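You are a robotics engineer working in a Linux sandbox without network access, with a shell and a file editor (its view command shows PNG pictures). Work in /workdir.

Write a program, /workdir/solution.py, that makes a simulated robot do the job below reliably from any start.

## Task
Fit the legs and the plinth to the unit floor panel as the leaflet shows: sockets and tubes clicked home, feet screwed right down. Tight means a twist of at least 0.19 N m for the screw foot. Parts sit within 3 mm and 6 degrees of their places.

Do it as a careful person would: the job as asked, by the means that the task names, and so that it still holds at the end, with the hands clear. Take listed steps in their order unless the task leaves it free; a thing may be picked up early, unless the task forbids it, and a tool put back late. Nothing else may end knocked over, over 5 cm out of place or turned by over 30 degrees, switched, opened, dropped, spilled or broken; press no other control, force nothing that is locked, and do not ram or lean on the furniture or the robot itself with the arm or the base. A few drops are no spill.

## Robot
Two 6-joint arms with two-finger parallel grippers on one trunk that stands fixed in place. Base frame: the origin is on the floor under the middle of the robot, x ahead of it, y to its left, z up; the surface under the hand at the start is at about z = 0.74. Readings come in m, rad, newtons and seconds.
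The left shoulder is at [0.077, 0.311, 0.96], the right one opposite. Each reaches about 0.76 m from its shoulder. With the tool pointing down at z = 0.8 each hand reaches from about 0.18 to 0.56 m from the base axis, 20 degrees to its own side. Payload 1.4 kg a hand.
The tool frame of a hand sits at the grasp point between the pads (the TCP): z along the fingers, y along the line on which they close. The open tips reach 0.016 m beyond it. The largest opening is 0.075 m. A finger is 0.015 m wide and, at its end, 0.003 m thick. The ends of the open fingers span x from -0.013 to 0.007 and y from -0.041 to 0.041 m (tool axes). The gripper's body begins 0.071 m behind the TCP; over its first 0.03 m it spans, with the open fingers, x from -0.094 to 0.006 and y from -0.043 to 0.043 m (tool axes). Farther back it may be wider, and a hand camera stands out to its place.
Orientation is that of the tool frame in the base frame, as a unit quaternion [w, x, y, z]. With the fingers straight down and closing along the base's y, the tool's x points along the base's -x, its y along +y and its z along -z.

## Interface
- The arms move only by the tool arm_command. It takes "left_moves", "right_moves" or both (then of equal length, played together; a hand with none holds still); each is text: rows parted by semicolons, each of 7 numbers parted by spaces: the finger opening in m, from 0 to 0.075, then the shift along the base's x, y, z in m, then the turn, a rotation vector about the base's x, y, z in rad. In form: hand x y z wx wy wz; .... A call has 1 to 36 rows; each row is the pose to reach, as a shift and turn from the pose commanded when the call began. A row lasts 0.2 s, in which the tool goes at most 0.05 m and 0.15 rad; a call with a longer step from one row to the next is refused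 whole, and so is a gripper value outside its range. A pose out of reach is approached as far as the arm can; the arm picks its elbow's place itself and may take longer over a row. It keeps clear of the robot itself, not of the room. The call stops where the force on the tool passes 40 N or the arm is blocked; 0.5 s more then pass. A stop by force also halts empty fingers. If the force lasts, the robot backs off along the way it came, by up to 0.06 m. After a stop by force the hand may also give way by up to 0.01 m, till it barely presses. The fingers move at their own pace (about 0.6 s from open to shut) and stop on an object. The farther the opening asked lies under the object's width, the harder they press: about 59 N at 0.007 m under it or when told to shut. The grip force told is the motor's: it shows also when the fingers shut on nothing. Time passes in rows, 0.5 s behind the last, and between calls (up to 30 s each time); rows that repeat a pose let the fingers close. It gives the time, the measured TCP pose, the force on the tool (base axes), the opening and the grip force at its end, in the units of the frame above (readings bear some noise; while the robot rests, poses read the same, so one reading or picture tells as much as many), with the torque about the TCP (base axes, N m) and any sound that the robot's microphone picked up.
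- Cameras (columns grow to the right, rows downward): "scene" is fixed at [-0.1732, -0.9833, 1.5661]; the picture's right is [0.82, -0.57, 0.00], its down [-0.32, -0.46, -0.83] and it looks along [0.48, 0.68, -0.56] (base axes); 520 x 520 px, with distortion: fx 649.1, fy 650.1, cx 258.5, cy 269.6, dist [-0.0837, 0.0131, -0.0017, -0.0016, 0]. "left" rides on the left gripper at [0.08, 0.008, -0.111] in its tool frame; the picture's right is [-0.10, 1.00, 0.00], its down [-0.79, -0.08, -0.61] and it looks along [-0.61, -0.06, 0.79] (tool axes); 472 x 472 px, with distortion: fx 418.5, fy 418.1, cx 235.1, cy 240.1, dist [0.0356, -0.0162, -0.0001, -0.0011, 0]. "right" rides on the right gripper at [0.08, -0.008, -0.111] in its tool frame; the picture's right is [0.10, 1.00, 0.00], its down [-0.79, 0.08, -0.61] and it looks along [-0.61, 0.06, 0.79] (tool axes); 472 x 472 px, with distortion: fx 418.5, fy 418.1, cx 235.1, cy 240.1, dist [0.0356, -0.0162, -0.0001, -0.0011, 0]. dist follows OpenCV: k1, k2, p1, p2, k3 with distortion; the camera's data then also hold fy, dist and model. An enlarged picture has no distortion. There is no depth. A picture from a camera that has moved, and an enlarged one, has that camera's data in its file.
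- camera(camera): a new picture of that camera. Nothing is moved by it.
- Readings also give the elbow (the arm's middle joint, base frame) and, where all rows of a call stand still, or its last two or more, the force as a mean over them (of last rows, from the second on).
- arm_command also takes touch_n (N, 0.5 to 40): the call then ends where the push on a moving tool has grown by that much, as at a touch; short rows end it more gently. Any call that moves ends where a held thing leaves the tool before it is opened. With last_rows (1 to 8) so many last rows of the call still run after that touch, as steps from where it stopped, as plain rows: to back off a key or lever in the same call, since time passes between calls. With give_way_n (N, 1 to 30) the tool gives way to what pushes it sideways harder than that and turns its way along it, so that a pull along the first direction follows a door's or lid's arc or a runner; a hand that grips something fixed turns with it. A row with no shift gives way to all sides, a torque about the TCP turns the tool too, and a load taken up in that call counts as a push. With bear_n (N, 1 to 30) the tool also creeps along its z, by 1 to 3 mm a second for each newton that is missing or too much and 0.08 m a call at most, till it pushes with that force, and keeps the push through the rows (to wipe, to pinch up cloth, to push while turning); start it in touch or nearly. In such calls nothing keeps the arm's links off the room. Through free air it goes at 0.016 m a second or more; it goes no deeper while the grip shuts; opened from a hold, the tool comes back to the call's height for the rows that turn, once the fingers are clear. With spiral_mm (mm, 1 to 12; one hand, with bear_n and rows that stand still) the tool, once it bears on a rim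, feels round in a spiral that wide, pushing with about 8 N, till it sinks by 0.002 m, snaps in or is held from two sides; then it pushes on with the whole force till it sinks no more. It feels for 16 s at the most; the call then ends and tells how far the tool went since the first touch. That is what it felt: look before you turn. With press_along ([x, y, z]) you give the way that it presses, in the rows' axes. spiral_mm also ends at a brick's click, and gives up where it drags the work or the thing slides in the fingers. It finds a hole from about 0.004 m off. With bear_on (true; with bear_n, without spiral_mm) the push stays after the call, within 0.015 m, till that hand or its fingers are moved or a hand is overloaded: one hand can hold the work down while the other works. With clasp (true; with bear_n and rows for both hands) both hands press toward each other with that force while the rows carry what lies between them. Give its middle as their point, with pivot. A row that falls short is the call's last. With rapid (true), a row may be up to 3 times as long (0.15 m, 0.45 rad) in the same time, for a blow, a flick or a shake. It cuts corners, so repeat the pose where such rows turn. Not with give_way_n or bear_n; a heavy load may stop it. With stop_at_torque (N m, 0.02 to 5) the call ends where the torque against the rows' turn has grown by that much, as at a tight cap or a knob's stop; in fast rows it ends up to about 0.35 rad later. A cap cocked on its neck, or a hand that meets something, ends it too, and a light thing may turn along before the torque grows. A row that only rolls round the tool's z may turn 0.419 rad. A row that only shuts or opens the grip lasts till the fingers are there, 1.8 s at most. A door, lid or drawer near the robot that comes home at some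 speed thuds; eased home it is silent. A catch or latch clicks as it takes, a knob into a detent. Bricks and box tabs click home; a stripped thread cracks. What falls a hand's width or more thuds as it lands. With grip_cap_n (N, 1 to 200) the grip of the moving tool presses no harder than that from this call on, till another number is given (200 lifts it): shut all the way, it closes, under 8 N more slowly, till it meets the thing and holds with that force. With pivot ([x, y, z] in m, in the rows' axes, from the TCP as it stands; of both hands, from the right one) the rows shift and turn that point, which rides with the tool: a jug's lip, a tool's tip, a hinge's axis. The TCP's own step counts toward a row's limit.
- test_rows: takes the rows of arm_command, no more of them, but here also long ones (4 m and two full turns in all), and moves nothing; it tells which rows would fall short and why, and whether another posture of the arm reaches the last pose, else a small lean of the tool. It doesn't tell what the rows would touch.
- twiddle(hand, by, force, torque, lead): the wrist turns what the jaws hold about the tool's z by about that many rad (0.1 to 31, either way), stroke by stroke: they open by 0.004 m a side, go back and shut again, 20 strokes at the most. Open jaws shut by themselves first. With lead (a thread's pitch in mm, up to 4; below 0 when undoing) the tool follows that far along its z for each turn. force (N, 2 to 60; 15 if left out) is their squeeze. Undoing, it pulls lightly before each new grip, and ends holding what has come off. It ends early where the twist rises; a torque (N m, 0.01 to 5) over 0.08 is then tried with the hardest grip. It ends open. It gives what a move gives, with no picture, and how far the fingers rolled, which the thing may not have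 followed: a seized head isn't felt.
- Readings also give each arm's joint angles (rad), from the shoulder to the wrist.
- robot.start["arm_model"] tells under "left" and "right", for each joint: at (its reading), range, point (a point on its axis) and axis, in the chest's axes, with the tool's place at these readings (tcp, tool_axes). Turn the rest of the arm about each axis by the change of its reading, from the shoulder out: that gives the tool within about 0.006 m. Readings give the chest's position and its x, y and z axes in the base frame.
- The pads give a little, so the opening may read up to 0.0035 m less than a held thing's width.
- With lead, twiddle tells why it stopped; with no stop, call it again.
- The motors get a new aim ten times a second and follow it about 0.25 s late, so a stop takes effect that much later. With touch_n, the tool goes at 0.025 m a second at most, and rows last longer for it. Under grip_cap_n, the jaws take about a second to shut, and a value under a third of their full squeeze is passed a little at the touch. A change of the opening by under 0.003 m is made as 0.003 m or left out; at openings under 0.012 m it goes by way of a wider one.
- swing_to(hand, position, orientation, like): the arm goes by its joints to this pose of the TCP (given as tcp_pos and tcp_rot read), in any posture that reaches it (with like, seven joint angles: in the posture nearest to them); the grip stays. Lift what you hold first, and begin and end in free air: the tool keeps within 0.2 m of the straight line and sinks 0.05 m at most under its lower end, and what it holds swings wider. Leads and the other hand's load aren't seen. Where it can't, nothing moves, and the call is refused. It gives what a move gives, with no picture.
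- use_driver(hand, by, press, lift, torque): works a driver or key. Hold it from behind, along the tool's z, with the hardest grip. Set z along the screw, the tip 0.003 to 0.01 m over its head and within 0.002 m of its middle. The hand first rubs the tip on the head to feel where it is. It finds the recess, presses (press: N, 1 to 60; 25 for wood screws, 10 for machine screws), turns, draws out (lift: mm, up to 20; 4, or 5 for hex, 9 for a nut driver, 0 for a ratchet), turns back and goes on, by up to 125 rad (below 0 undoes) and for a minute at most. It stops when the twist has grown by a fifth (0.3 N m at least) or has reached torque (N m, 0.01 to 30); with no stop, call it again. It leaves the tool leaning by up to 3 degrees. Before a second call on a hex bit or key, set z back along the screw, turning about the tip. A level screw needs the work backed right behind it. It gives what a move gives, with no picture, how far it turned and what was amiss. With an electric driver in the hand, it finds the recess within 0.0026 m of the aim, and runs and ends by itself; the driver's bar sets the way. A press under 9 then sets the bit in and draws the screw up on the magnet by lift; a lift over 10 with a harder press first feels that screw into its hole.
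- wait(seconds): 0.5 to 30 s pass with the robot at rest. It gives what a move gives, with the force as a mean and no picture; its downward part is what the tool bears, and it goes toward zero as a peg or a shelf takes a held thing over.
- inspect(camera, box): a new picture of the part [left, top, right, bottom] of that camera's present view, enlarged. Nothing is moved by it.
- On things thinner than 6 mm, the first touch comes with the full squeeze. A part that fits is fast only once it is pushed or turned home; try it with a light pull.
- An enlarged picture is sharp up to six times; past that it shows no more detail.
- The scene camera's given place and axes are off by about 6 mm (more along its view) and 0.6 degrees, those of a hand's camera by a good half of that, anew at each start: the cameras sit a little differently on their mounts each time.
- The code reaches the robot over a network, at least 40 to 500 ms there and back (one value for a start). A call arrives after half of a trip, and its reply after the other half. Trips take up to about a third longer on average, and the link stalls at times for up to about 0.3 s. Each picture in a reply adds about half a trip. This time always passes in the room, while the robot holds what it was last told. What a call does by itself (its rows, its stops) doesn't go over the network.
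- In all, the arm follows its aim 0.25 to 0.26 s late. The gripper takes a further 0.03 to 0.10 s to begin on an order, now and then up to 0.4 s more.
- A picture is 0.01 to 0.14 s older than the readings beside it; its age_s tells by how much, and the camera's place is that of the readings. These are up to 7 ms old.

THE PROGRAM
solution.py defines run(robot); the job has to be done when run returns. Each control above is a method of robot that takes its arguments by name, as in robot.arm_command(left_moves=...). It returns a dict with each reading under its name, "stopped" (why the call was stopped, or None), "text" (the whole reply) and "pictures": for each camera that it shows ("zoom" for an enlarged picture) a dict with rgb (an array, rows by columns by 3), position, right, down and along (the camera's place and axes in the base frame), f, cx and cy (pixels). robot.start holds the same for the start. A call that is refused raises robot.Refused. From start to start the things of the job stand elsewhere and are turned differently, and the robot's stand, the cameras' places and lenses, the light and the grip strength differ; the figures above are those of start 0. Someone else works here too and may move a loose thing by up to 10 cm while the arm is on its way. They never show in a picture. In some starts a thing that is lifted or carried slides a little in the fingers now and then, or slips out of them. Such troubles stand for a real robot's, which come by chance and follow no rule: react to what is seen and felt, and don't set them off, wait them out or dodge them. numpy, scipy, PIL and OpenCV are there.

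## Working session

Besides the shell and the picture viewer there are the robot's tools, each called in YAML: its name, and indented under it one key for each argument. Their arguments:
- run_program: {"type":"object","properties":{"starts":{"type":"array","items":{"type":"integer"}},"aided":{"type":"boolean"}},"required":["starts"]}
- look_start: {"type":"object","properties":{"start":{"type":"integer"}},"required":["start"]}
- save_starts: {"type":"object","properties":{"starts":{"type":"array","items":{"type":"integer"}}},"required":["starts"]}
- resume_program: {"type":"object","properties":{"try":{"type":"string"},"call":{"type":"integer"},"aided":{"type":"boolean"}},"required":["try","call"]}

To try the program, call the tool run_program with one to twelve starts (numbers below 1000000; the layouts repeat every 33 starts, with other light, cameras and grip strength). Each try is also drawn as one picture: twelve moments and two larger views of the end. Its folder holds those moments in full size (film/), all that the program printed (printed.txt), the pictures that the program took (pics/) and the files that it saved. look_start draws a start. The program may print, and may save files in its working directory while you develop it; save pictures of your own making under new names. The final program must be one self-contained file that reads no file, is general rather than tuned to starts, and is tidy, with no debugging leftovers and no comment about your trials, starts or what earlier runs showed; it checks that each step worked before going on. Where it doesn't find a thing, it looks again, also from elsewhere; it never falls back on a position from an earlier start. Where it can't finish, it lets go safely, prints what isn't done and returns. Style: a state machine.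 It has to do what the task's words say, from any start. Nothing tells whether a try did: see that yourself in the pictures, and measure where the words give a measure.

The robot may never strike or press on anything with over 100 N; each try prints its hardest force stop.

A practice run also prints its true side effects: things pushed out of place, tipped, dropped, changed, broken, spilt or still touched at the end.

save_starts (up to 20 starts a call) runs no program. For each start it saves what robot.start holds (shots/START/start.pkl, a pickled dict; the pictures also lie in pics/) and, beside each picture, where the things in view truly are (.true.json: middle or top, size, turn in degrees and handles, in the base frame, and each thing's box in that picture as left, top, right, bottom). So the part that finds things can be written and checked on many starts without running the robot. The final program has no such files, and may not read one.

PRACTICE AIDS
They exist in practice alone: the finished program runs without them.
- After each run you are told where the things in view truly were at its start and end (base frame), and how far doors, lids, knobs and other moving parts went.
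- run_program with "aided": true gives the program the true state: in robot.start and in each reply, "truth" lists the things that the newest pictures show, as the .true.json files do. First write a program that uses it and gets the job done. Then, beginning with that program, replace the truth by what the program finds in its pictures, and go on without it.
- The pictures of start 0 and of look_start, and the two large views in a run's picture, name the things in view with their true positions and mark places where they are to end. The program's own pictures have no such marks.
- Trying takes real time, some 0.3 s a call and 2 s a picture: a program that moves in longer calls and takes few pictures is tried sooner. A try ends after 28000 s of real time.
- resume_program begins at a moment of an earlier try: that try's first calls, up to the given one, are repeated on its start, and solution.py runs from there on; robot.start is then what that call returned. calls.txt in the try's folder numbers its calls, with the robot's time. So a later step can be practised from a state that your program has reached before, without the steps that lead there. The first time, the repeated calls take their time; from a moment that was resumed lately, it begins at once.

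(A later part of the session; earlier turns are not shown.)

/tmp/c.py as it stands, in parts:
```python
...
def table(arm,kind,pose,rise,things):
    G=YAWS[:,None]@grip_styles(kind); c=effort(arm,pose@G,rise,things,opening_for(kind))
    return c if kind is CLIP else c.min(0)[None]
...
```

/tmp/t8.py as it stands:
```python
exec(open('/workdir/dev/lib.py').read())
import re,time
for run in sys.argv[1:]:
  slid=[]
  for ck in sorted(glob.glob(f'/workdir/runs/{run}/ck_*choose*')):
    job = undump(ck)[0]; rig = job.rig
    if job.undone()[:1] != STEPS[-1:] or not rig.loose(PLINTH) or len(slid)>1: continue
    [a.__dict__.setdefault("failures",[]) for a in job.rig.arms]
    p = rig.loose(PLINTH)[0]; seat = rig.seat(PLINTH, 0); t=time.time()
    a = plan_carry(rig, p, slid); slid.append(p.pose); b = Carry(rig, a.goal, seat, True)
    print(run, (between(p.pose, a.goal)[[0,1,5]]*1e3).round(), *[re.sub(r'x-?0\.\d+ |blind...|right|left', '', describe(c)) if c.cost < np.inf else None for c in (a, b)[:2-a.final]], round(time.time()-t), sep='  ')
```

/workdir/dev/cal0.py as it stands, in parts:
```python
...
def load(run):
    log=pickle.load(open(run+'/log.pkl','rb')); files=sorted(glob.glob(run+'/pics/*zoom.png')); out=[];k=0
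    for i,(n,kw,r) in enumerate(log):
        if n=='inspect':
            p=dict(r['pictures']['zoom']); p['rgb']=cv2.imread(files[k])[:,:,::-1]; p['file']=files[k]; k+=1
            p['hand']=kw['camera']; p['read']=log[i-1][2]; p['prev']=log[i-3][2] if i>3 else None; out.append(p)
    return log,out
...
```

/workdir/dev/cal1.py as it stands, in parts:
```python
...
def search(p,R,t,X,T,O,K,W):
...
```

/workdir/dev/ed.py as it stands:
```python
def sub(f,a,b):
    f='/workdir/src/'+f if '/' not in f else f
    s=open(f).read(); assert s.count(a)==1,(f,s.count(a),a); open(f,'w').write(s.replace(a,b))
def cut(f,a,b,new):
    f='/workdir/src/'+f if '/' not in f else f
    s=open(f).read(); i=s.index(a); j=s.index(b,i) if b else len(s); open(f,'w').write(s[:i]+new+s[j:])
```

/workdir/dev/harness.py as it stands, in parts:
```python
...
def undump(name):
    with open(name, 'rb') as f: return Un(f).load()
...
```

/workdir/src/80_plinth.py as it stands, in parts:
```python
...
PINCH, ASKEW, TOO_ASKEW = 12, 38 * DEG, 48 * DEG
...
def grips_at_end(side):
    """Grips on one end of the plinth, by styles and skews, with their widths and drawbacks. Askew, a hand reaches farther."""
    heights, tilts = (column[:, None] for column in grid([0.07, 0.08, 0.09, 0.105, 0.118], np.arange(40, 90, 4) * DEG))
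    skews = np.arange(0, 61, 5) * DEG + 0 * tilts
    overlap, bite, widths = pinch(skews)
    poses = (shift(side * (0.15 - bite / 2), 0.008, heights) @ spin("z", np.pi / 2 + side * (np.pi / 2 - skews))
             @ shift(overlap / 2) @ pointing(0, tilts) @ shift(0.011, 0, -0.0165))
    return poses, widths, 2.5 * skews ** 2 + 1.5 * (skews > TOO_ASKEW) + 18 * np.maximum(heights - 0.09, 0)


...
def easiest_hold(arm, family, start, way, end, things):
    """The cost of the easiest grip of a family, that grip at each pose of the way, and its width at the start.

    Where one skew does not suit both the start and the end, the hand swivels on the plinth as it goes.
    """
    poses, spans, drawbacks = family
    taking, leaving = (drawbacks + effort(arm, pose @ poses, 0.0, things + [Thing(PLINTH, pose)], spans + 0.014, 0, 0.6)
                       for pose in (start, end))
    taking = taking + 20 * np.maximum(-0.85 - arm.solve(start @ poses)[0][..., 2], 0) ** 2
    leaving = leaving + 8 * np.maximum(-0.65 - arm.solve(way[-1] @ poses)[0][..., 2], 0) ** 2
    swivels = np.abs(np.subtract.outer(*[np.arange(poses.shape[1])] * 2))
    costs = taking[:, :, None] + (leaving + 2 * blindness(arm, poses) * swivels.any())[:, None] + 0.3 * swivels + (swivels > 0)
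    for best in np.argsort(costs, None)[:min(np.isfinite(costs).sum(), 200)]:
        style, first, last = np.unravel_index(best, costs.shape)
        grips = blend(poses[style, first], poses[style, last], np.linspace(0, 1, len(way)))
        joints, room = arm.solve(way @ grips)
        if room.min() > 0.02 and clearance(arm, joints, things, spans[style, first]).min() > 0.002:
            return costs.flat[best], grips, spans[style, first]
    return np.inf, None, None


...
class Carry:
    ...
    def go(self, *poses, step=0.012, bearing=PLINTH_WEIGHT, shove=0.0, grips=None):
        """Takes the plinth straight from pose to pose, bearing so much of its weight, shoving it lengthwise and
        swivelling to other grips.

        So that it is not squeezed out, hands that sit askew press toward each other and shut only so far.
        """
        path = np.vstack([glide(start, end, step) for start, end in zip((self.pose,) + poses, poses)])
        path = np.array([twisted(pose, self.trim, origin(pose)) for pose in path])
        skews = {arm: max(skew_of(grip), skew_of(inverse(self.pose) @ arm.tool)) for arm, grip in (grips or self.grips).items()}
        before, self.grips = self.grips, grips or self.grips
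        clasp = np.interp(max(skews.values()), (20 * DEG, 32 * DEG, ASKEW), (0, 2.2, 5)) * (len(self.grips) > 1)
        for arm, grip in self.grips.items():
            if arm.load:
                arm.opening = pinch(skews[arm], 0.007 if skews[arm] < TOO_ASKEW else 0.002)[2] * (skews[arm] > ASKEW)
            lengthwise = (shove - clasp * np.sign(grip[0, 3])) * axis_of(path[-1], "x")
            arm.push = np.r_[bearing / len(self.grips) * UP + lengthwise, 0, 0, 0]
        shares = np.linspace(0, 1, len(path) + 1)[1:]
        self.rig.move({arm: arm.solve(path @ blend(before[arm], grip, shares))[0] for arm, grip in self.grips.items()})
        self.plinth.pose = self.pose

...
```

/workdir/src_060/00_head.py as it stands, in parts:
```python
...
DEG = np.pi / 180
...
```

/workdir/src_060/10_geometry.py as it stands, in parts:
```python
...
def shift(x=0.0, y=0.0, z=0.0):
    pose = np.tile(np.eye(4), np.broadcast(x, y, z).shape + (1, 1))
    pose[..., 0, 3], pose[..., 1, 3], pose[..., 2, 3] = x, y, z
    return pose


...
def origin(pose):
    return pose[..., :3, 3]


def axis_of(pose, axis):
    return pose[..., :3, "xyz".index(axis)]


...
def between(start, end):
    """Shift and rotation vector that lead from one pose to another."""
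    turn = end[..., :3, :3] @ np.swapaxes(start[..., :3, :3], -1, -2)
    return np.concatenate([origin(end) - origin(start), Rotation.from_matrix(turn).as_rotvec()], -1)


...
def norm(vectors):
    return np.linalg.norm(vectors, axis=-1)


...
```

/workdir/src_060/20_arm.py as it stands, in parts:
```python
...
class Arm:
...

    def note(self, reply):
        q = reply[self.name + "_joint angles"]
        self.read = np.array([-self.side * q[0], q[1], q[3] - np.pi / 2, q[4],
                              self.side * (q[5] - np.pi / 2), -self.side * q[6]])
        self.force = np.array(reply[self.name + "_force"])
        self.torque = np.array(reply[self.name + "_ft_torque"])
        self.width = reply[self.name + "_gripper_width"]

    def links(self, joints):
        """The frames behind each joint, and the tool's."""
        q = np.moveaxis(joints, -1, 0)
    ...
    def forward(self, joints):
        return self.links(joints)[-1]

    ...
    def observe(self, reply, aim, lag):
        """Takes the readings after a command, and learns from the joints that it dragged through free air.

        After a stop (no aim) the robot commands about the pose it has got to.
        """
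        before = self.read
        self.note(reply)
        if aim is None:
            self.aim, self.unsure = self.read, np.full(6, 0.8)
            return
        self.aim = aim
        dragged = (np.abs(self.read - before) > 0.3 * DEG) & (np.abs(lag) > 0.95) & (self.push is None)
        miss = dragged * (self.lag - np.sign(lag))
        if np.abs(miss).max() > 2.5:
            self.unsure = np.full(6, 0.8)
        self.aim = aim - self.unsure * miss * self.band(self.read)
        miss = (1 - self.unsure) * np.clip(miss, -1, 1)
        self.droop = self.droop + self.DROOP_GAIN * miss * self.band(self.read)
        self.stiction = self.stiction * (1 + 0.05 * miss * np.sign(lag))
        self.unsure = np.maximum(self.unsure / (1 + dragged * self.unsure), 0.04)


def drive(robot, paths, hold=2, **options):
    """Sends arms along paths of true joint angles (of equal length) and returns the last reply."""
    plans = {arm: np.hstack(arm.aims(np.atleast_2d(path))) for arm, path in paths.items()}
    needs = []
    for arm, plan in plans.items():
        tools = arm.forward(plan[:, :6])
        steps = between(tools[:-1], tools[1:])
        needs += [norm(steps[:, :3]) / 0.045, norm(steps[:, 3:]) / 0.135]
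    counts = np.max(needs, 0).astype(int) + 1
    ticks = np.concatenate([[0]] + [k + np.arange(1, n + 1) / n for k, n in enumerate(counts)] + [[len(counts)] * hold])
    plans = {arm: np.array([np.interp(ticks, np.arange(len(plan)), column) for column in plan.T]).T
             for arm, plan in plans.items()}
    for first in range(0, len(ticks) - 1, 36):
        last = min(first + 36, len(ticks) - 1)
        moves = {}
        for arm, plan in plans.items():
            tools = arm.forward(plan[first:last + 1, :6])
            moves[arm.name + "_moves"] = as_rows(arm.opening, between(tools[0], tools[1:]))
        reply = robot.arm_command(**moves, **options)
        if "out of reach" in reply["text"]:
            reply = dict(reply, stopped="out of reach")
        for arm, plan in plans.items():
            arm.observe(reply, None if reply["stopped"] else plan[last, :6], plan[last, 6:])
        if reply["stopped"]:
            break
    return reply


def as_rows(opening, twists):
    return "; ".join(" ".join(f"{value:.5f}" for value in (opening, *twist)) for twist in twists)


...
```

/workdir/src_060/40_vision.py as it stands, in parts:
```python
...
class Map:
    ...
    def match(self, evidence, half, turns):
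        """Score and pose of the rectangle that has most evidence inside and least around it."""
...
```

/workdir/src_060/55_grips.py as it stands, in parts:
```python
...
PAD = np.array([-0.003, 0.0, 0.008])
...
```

```bash
cd /workdir && python3 - <<'EOF'
import pickle,numpy as np,glob,re,collections
C=collections.Counter(); ex={}
for r in sorted(glob.glob('/workdir/runs/06[012]_start*')):
  L=pickle.load(open(f'{r}/log.pkl','rb'))
  for i,(name,kw,d) in enumerate(L):
    t=d.get('text','')
    if 'reach' in t:
        for l in t.splitlines():
            if 'reach' in l:
                k=(re.sub(r'[0-9.]+','N',l).replace('left','H').replace('right','H'), bool(d['stopped']), ('left_moves' in kw)+('right_moves' in kw)); C[k]+=1; ex.setdefault(k,[]).append(f"{r[14:].replace('_start','/')}:{i+1}")
for k in C: print(C[k],k,ex[k][:14])
L=pickle.load(open('/workdir/runs/062_start229/log.pkl','rb')); print([l for l in L[129][2]['text'].splitlines() if not re.match('(left|right)_|chest|clock',l)])
EOF
```

```text
3 ("H hand out of reach, approached as far as the arm can: row N (row N: the arm can't take that pose from this posture; short by N m and N rad)", False, 1) ['060/212:209', '060/215:740', '060/217:1014']
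13 ("H hand out of reach, approached as far as the arm can: row N (row N: the arm would meet the robot's body; short by N m and N rad)", False, 1) ['060/212:306', '060/212:307', '060/212:308', '060/212:309', '060/212:312', '060/212:313', '060/212:314', '060/212:315', '060/212:321', '060/212:322', '060/212:323', '060/212:324', '060/218:195']
2 ("H hand out of reach, approached as far as the arm can: row N (row N: the arm can't take that pose from this posture; short by N m and N rad)", False, 2) ['060/218:913', '060/222:800']
2 ('H hand out of reach, approached as far as the arm can: row N (row N: the arm is stretched; short by N m and N rad)', False, 2) ['062/229:130', '062/229:141']
1 ('H hand out of reach, approached as far as the arm can: row N (row N: the arm is stretched; short by N m and N rad)', False, 1) ['062/229:144']
7 ('H hand out of reach, approached as far as the arm can: row N (row N: joint N at its end (N is at the shoulder); short by N m and N rad)', False, 2) ['062/97:143', '062/97:144', '062/97:146', '062/97:147', '062/97:148', '062/97:149', '062/97:150']
1 ('H hand out of reach, approached as far as the arm can: row N (row N: joint N at its end (N is at the shoulder); short by N m and N rad)', True, 1) ['062/97:153']
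['right hand out of reach, approached as far as the arm can: row 1 (row 1: the arm is stretched; short by 0.021 m and 0.035 rad)', "left joints allow a turn about the tool's z of: [1.745, -0.524]", "right joints allow a turn about the tool's z of: [0.0, -1.745]"]
```

```bash
cd /workdir && python3 - <<'EOF'
import pickle,numpy as np,re
np.set_printoptions(suppress=True,linewidth=200)
for r,a in (('060_start212',209),('060_start215',740),('060_start217',1014),('060_start218',195),('060_start218',913),('060_start222',800),('062_start229',130)):
  L=pickle.load(open(f'/workdir/runs/{r}/log.pkl','rb')); prev=None; n=0
  for i in range(a-6,a+8):
    name,kw,d=L[i-1]
    if name!='arm_command': continue
    if prev is not None and i>=a and n<2:
        n+=1
        rows=max(len(kw.get(h+'_moves','').split(';')) for h in('left','right'))
        print(r[-3:],i,f"rows{rows} dt{d['clock']-prev['clock']:.1f}",*[f"{h[0]} cmd{(np.array(kw[h+'_moves'].split(';')[-1].split(),float)[1:4]*1e3).round().astype(int)} got{((np.array(d[h+'_tcp_pos'])-prev[h+'_tcp_pos'])*1e3).round().astype(int)} Fy{d[h+'_force'][1]:.0f}".replace('  ',' ').replace('  ',' ') for h in('right','left') if h+'_moves' in kw], re.findall(r'(left|right) hand out.*?: (rows? [\d, ]+).*short by (.*?) rad',d['text']))
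    prev=d
EOF
```

```text
212 209 rows1 dt1.9 r cmd[0 0 0] got[1 0 1] Fy0 [('right', 'row 1 ', '0.0 m and 0.052')]
212 210 rows3 dt1.2 r cmd[10 18 64] got[ 1 2 27] Fy-1 []
215 740 rows1 dt1.6 l cmd[0 0 0] got[1 1 0] Fy-2 [('left', 'row 1 ', '0.0 m and 0.07')]
215 741 rows8 dt2.3 l cmd[15 4 75] got[ 1 1 61] Fy0 []
217 1014 rows9 dt0.9 l cmd[ 0 28 82] got[0 0 0] Fy-1 [('left', 'row 1 ', '0.011 m and 0.017')]
217 1015 rows21 dt5.4 l cmd[-383 295 161] got[-377 295 160] Fy1 []
218 195 rows3 dt0.9 l cmd[-24 7 -8] got[-3 1 -2] Fy0 [('left', 'row 1 ', '0.006 m and 0.017')]
218 196 rows3 dt1.2 l cmd[10 -3 5] got[2 1 1] Fy-2 []
218 913 rows1 dt1.9 r cmd[0 0 0] got[0 1 1] Fy1 l cmd[0 0 0] got[0 1 0] Fy0 [('right', 'row 1 ', '0.0 m and 0.052')]
218 914 rows7 dt2.0 r cmd[ -7 -23 51] got[ -6 -21 34] Fy3 []
222 800 rows1 dt2.0 r cmd[0 0 0] got[ 1 -1 1] Fy-0 l cmd[0 0 0] got[1 1 1] Fy0 [('right', 'row 1 ', '0.0 m and 0.052')]
222 801 rows8 dt2.2 r cmd[ -4 -30 51] got[ -7 -26 32] Fy2 []
229 130 rows4 dt1.4 r cmd[12 -8 77] got[-1 -4 -3] Fy-6 l cmd[14 -3 65] got[0 0 2] Fy6 [('right', 'row 1 ', '0.021 m and 0.035')]
229 131 rows7 dt2.0 r cmd[-24 23 42] got[-9 -5 10] Fy-8 l cmd[-11 -41 55] got[-6 -8 1] Fy7 []
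```

```bash
cd /workdir && python3 - <<'EOF'
import pickle,numpy as np,re,glob,collections
for r,a in (('060_start212',209),('060_start217',1014),('060_start218',195),('062_start229',141),('062_start229',144)):
  L=pickle.load(open(f'/workdir/runs/{r}/log.pkl','rb')); d=L[a-1][2]
  print(r,a,d['stopped'],[l for l in d['text'].splitlines() if not re.match('(left|right)_|chest|clock|.* joints allow',l)], {k:v for k,v in L[a-1][1].items() if 'moves' not in k})
C=collections.Counter()
for r in sorted(glob.glob('/workdir/runs/05*_start*')+glob.glob('/workdir/runs/06*_start*')):
  try: L=pickle.load(open(f'{r}/log.pkl','rb'))
  except Exception: continue
  prev=None
  for i,(name,kw,d) in enumerate(L):
    t=d.get('text','')
    if 'out of reach' in t and prev and name=='arm_command' and L[i-1][0]=='arm_command' and not d['stopped']:
        rows=max(len(kw.get(h+'_moves','').split(';')) for h in('left','right'))
        m=re.search(r'can: rows? ([\d, to]+)\(row \d+: (.*?); short by ([\d.]+) m and ([\d.]+)',t)
        last=int(re.findall(r'\d+',m[1])[-1])
        if rows-last>=2: C[(m[2][:22],f"row {m[1]}of {rows}",round(d['clock']-prev['clock'],1),m[3],m[4],('left_moves' in kw)+('right_moves' in kw))]+=1
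    if 'clock' in d: prev=d
for k in sorted(C)[:60]: print(*k)
EOF
```

```text
060_start212 209 None ["right hand out of reach, approached as far as the arm can: row 1 (row 1: the arm can't take that pose from this posture; short by 0.0 m and 0.052 rad)"] {'grip_cap_n': 200}
060_start217 1014 None ["left hand out of reach, approached as far as the arm can: row 1 (row 1: the arm can't take that pose from this posture; short by 0.011 m and 0.017 rad)"] {}
060_start218 195 None ["left hand out of reach, approached as far as the arm can: row 1 (row 1: the arm would meet the robot's body; short by 0.006 m and 0.017 rad)", 'heard: snap'] {}
062_start229 141 None ['right hand out of reach, approached as far as the arm can: row 3 (row 3: the arm is stretched; short by 0.005 m and 0.017 rad)'] {}
062_start229 144 None ['right hand out of reach, approached as far as the arm can: row 1 (row 1: the arm is stretched; short by 0.01 m and 0.035 rad)'] {}
joint 3 at its end (1  row 1 of 13 1.0 0.005 0.087 2
joint 3 at its end (1  row 1 of 7 0.8 0.008 0.0 1
joint 3 at its end (1  row 2 of 10 1.0 0.015 0.087 2
joint 3 at its end (1  row 2 of 10 1.2 0.016 0.017 2
joint 3 at its end (1  row 2 of 11 1.0 0.015 0.087 2
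joint 3 at its end (1  row 2 of 11 1.2 0.008 0.052 2
joint 3 at its end (1  row 2 of 14 1.0 0.025 0.122 2
joint 3 at its end (1  row 3 of 10 1.4 0.006 0.035 2
the arm can't take tha row 1 of 9 0.9 0.011 0.017 1
the arm is stretched row 1 of 28 2.1 0.011 0.035 1
the arm is stretched row 1 of 3 1.1 0.012 0.035 2
the arm is stretched row 1 of 4 1.4 0.021 0.035 2
the arm is stretched row 1 of 7 1.3 0.005 0.052 2
the arm is stretched row 1 of 9 0.9 0.01 0.035 1
the arm is stretched row 2 of 10 1.7 0.032 0.087 2
the arm is stretched row 2 of 20 1.2 0.025 0.07 1
the arm is stretched row 3 of 18 1.2 0.005 0.017 2
the arm would meet the row 1 of 18 0.9 0.028 0.017 1
the arm would meet the row 1 of 18 0.9 0.029 0.017 1
the arm would meet the row 1 of 18 0.9 0.03 0.017 1
the arm would meet the row 1 of 19 1.0 0.007 0.0 1
the arm would meet the row 1 of 3 0.8 0.015 0.017 1
the arm would meet the row 1 of 3 0.8 0.017 0.035 1
the arm would meet the row 1 of 3 0.8 0.019 0.035 1
the arm would meet the row 1 of 3 0.9 0.006 0.017 1
the arm would meet the row 1 of 3 0.9 0.014 0.017 1
the arm would meet the row 1 of 3 0.9 0.019 0.035 1
the arm would meet the row 1 of 3 0.9 0.026 0.035 1
the arm would meet the row 1 of 3 0.9 0.032 0.035 1
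the arm would meet the row 1 of 3 1.0 0.026 0.035 1
the arm would meet the row 1 of 3 1.0 0.032 0.035 1
the arm would meet the row 1 of 5 0.9 0.004 0.0 1
the arm would meet the row 2 of 5 1.1 0.008 0.0 1
the arm would meet the row 2 of 6 1.1 0.011 0.017 1
the arm would meet the row 3 of 5 1.3 0.008 0.0 1
the arm would meet the row 3 of 6 1.3 0.009 0.017 1
```

```bash
cd /workdir && python3 - <<'EOF'
import pickle,numpy as np,re
np.set_printoptions(suppress=True,linewidth=200)
for r,a,b in (('060_start212',304,317),):
  L=pickle.load(open(f'/workdir/runs/{r}/log.pkl','rb')); prev=None
  for i in range(a-3,b):
    name,kw,d=L[i-1]
    if name!='arm_command': continue
    if prev is not None and i>=a:
        print(r[-3:],i,*[f"{h[0]} row1{(np.array(kw[h+'_moves'].split(';')[0].split(),float)[1:4]*1e3).round().astype(int)} cmd{(np.array(kw[h+'_moves'].split(';')[-1].split(),float)[1:4]*1e3).round().astype(int)} got{((np.array(d[h+'_tcp_pos'])-prev[h+'_tcp_pos'])*1e3).round().astype(int)} F{np.round(d[h+'_force']).astype(int)}".replace('  ',' ').replace('  ',' ') for h in('right','left') if h+'_moves' in kw], re.findall(r': (rows? [\d, ]+).*short by (.*?) m',d['text']))
    prev=d
EOF
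grep -n "stopped\|observe(\|set_jaws(" src/*.py | cut -c1-170; head -21 src/00_head.py
```

```text
212 305 l row1[ -2 12 -17] cmd[ 1 16 -49] got[ 5 7 -45] F[ 0 -1 1] []
212 306 l row1[-2 0 -7] cmd[ -3 -2 -19] got[ 0 -1 -10] F[0 0 2] [('row 3 ', '0.008')]
212 307 l row1[ -4 6 -18] cmd[ -4 6 -18] got[ 0 -1 -1] F[ 1 -2 3] [('row 1 ', '0.019')]
212 308 l row1[ 1 0 -15] cmd[ 1 0 -15] got[0 0 0] F[-1 -1 2] [('row 1 ', '0.014')]
212 309 l row1[ 1 0 -15] cmd[ 1 0 -15] got[0 0 0] F[0 0 2] [('row 1 ', '0.015')]
212 310 l row1[ 4 -8 26] cmd[ 4 -8 36] got[-3 4 12] F[ 2 0 -3] []
212 311 l row1[ 4 -1 -18] cmd[ 4 -1 -18] got[ 3 -3 0] F[-2 4 1] []
212 312 l row1[ -5 8 -19] cmd[ -5 8 -32] got[ 0 -1 -12] F[0 0 1] [('row 2 ', '0.008')]
212 313 l row1[ -6 5 -18] cmd[ -6 5 -18] got[0 0 0] F[ 1 -1 2] [('row 1 ', '0.019')]
212 314 l row1[ -6 5 -18] cmd[ -6 5 -18] got[0 0 0] F[-2 0 2] [('row 1 ', '0.019')]
212 315 l row1[ -6 5 -18] cmd[ -6 5 -18] got[0 0 0] F[0 0 2] [('row 1 ', '0.019')]
212 316 l row1[ 4 -8 26] cmd[ 4 -8 36] got[-2 3 9] F[ 0 0 -3] []
src/20_arm.py:144:    def observe(self, reply, aim, lag):
src/20_arm.py:186:            reply = dict(reply, stopped="out of reach")
src/20_arm.py:188:            arm.observe(reply, None if reply["stopped"] else plan[last, :6], plan[last, 6:])
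src/20_arm.py:189:        if reply["stopped"]:
src/60_rig.py:64:    def set_jaws(self, openings, squeeze=FIRM):
src/60_rig.py:82:            if not self.move({arm: np.vstack([path[:-1], goal - np.outer((0.45, 0.15, 0), last_step)])}, hold)["stopped"]:
src/70_handling.py:60:    rig.set_jaws({arm: 0.0}, move.squeeze)
src/70_handling.py:126:    rig.set_jaws({arm: opening})
src/70_handling.py:173:        if gap < 0.002 or rig.slide(arm, moved(arm.tool, -gap * UP), step=0.006)["stopped"]:
src/75_screwing.py:21:    """Takes the hand round the part's axis. Returns the angle reached, and whether the twist stopped it."""
src/75_screwing.py:27:    return reached, bool(reply["stopped"])
src/75_screwing.py:48:        before, (angle, stopped) = angle, swivel(rig, arm, foot, grip, angle, -end, pace, stop_at_torque=limit)
src/75_screwing.py:49:        say("  stroke", round(-angle / DEG), "of", round(foot.turned / DEG), stopped, arm.torque, ((origin(arm.tool @ inverse(grip)) - origin(foot.p
src/75_screwing.py:50:        if stopped or arm.torque[2] > WRIST_FRICTION + 0.05:
src/75_screwing.py:74:        rig.set_jaws({arm: 0.0})
src/75_screwing.py:87:        rig.set_jaws({arm: OPEN})
src/80_plinth.py:124:    rig.set_jaws({arm: 0.0}, GENTLE)
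src/80_plinth.py:331:            rig.set_jaws({arm: width * (skew_of(grips[0]) > ASKEW) for arm, (_, grips, width) in self.holds.items()}, squeeze)
src/80_plinth.py:380:        self.rig.set_jaws({arm: min(max(arm.width, 0.016) + 0.016, OPEN) for arm in self.grips})
"""Fits the legs and the plinth to the unit floor panel, in the order of the leaflet."""
import itertools

import cv2
import numpy as np
from scipy.optimize import least_squares
from scipy.spatial.transform import Rotation

cv2.setNumThreads(1)
DEG = np.pi / 180
UP = np.array([0.0, 0.0, 1.0])
TABLE = 0.74
CHANCE = np.random.default_rng(0)


class Setback(Exception):
    """A step did not work; where: the place at which things are no longer as they were believed to be."""

    def __init__(self, why, where=None):
        super().__init__(why)
        self.where = where
```

```bash
cd /workdir && export OMP_NUM_THREADS=1; grep -n "\.note(\|^PAD" src/*.py dev/harness.py; python3 - <<'EOF'
exec(open('dev/ed.py').read())
f='20_arm.py'
sub('00_head.py',"import itertools\n","import itertools\nimport re\n")
sub(f,'''    def note(self, reply):
''','''    def note(self, reply):
        """Takes the readings. After a stop the robot commands about the pose it has got to."""
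''')
sub(f,'''_gripper_width"]
''','''_gripper_width"]
        if reply.get("stopped"):
            self.aim, self.unsure = self.read, np.full(6, 0.8)
''')
cut(f,'''        """Takes the readings after a command, and learns''','''        dragged = ''','''        """Takes the readings after a command, and learns from the joints that it dragged through free air."""
        before, self.aim = self.read, aim
        self.note(reply)
        if reply["stopped"]:
            return
''')
sub(f,"if np.abs(miss).max() > 2.5:",'if np.abs(miss).max() > 2.5 or "out of reach" in reply["text"]:')
cut(f,"    plans = {arm: np.array([np.interp(ticks","def as_rows",'''    plans = {arm: rows_at(plan, ticks) for arm, plan in plans.items()}
    for first in range(0, len(ticks) - 1, 36):
        tools = {arm: arm.forward(plan[first:first + 37, :6]) for arm, plan in plans.items()}
        reply = robot.arm_command(**{arm.name + "_moves": as_rows(arm.opening, between(poses[0], poses[1:]))
                                     for arm, poses in tools.items()}, **options)
        for arm, plan in plans.items():
            arm.observe(reply, *np.split(rows_at(plan, first + rows_done(reply, arm, tools[arm])), 2))
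        if reply["stopped"] or "out of reach" in reply["text"]:
            return dict(reply, stopped=reply["stopped"] or "out of reach")
    return reply


def rows_at(table, indices):
    """The table's rows at indices that need not be whole."""
    return np.array([np.interp(indices, np.arange(len(table)), column) for column in table.T]).T


def rows_done(reply, arm, tools):
    """How far through the tool poses the arm's command has got. A row that falls short is the last, and counts in part."""
    short = re.search(r"(\\w+) hand out of reach.*?row (\\d+):.*?short by ([\\d.]+) m", reply["text"])
    if not short:
        return len(tools) - 1
    row = int(short[2])
    return row - (short[1] == arm.name) * min(float(short[3]) / (norm(origin(tools[row] - tools[row - 1])) + 1e-6), 1)


''')
f='80_plinth.py'
sub(f," + 1.5 * (skews > TOO_ASKEW) + 18"," + 18")
sub(f,"taking + 20 * np.maximum(-0.85 -","taking + 40 * np.maximum(-0.8 -")
sub(f,"""(0, 2.2, 5)) * (len(self.grips) > 1)
        for arm, grip in self.grips.items():
""","""(0, 2.2, 5))
        pads = np.array([origin(grip @ shift(*PAD)) for grip in self.grips.values()])
        for arm, inward in zip(self.grips, (pads.mean(0) - pads) / 0.14):
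""")
sub(f,"""lengthwise = (shove - clasp * np.sign(grip[0, 3])) * axis_of(path[-1], "x")""","""lengthwise = path[-1, :3, :3] @ (clasp * inward + (shove, 0, 0))""")
EOF
sed -n '/^def drive/,/^def rows_at/p' src/20_arm.py | head -16; dev/build.sh x53.py; (python3 /tmp/t8.py 062_start229 062_start64 061_start36 > /tmp/o1 &  python3 /tmp/t8.py 062_start180 062_start217 060_start222 > /tmp/o2; wait); cat /tmp/o1 /tmp/o2
```

```text
src/20_arm.py:37:        self.note(start)
src/20_arm.py:150:        self.note(reply)
src/55_grips.py:3:PAD = np.array([-0.003, 0.0, 0.008])
src/60_rig.py:70:            arm.note(reply)
def drive(robot, paths, hold=2, **options):
    """Sends arms along paths of true joint angles (of equal length) and returns the last reply."""
    plans = {arm: np.hstack(arm.aims(np.atleast_2d(path))) for arm, path in paths.items()}
    needs = []
    for arm, plan in plans.items():
        tools = arm.forward(plan[:, :6])
        steps = between(tools[:-1], tools[1:])
        needs += [norm(steps[:, :3]) / 0.045, norm(steps[:, 3:]) / 0.135]
    counts = np.max(needs, 0).astype(int) + 1
    ticks = np.concatenate([[0]] + [k + np.arange(1, n + 1) / n for k, n in enumerate(counts)] + [[len(counts)] * hold])
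    plans = {arm: rows_at(plan, ticks) for arm, plan in plans.items()}
    for first in range(0, len(ticks) - 1, 36):
        tools = {arm: arm.forward(plan[first:first + 37, :6]) for arm, plan in plans.items()}
        reply = robot.arm_command(**{arm.name + "_moves": as_rows(arm.opening, between(poses[0], poses[1:]))
                                     for arm, poses in tools.items()}, **options)
        for arm, plan in plans.items():
062_start229  [-40. -14. -70.]   h0.100 t72 m50>30  |  h0.086 t68 m40>40  cost 13.6 z0.75 rest   h0.100 t72 m30>30  |  h0.100 t72 m30>30  cost 8.1 z0.81 final  47
062_start229  [ -32.   68. -248.]   h0.110 t80 m60>30  |  h0.111 t76 m25>25  cost 16.8 z0.75 rest   h0.100 t72 m30>30  |  h0.100 t72 m30>30  cost 8.1 z0.81 final  41
062_start64  [-39. -15. -70.]   h0.111 t76 m50>30  |  h0.086 t68 m40>40  cost 12.3 z0.75 rest   h0.100 t72 m30>30  |  h0.086 t68 m30>30  cost 7.3 z0.81 final  39
061_start36  [ -42.    6. -140.]   h0.100 t72 m50>50  |  h0.090 t56 m5>5  cost 8.1 z0.75 rest   h0.076 t68 m30>30  |  h0.074 t44 m5>5  cost 4.0 z0.81 final  88
061_start36  [ -90.  -63. -251.]   h0.067 t64 m30>30  |  h0.090 t56 m5>5  cost 4.1 z0.81 final  5
062_start180  [-49.  24. -70.]   h0.100 t72 m60>60  |  h0.111 t76 m55>35  cost 18.3 z0.74 rest   h0.085 t72 m30>30  |  h0.098 t76 m30>30  cost 8.6 z0.81 final  57
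062_start217  [-73. -18. -86.]   h0.100 t72 m40>30  |  h0.086 t68 m25>25  cost 8.3 z0.81 final  3
060_start222  [-173.  -74. -100.]   h0.085 t72 m15>15  |  h0.089 t60 m25>25  cost 4.4 z0.81 final  4
```

```bash
cd /workdir && export OMP_NUM_THREADS=1; python3 - <<'EOF'
exec(open('dev/ed.py').read())
f='20_arm.py'
sub(f,'''        if reply.get("stopped"):
            self.aim, self.unsure = self.read, np.full(6, 0.8)
''','''        if reply.get("stopped") or "out of reach" in reply.get("text", ""):
            self.unsure = np.full(6, 0.8)
        if reply.get("stopped"):
            self.aim = self.read
''')
sub(f,'if np.abs(miss).max() > 2.5 or "out of reach" in reply["text"]:',"if np.abs(miss).max() > 2.5:")
sub('80_plinth.py',"2.5 * skews ** 2 + 18","2.5 * skews ** 2 + 50 * np.maximum(skews - 50 * DEG, 0) ** 2 + 18")
EOF
dev/build.sh x53.py; (python3 /tmp/t8.py 062_start180 > /tmp/o1 &  python3 - <<'EOF'
exec(open('/workdir/dev/lib.py').read())
import pickle
job = undump(sorted(glob.glob('/workdir/runs/062_start229/ck_*'))[0])[0]; rig=job.rig
L=pickle.load(open('/workdir/runs/062_start229/log.pkl','rb'))
class R:
    def __init__(s,d): s.d=d
    def arm_command(s,**k): print({a:len(b.split(';')) for a,b in k.items()}); return s.d
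for n in (129,128):
    for a in rig.arms: a.note(L[n-1][2]); a.aim=a.read; a.push=np.zeros(6)
    r=drive(R(L[n][2]),{a:a.joints+np.linspace(0,1,50)[1:,None]*[0,-2,0,0,0,0] for a in rig.arms})
    print(r['stopped'],[(a.aim-a.read).round(3) for a in rig.arms])
EOF
wait); cat /tmp/o1
```

```text
{'right_moves': 36, 'left_moves': 36}
out of reach [array([ 0.005, -0.014,  0.016, -0.024, -0.002,  0.002]), array([ 0.   , -0.037,  0.   , -0.001,  0.004,  0.   ])]
{'right_moves': 36, 'left_moves': 36}
{'right_moves': 16, 'left_moves': 16}
None [array([-0.009, -2.003,  0.008,  0.036, -0.017, -0.004]), array([ 0.005, -1.994,  0.012,  0.003,  0.024,  0.   ])]
062_start180  [-49.  24. -70.]   h0.110 t80 m55>30  |  h0.111 t76 m55>35  cost 19.5 z0.74 rest   h0.085 t72 m30>30  |  h0.098 t76 m30>30  cost 8.6 z0.81 final  49
```

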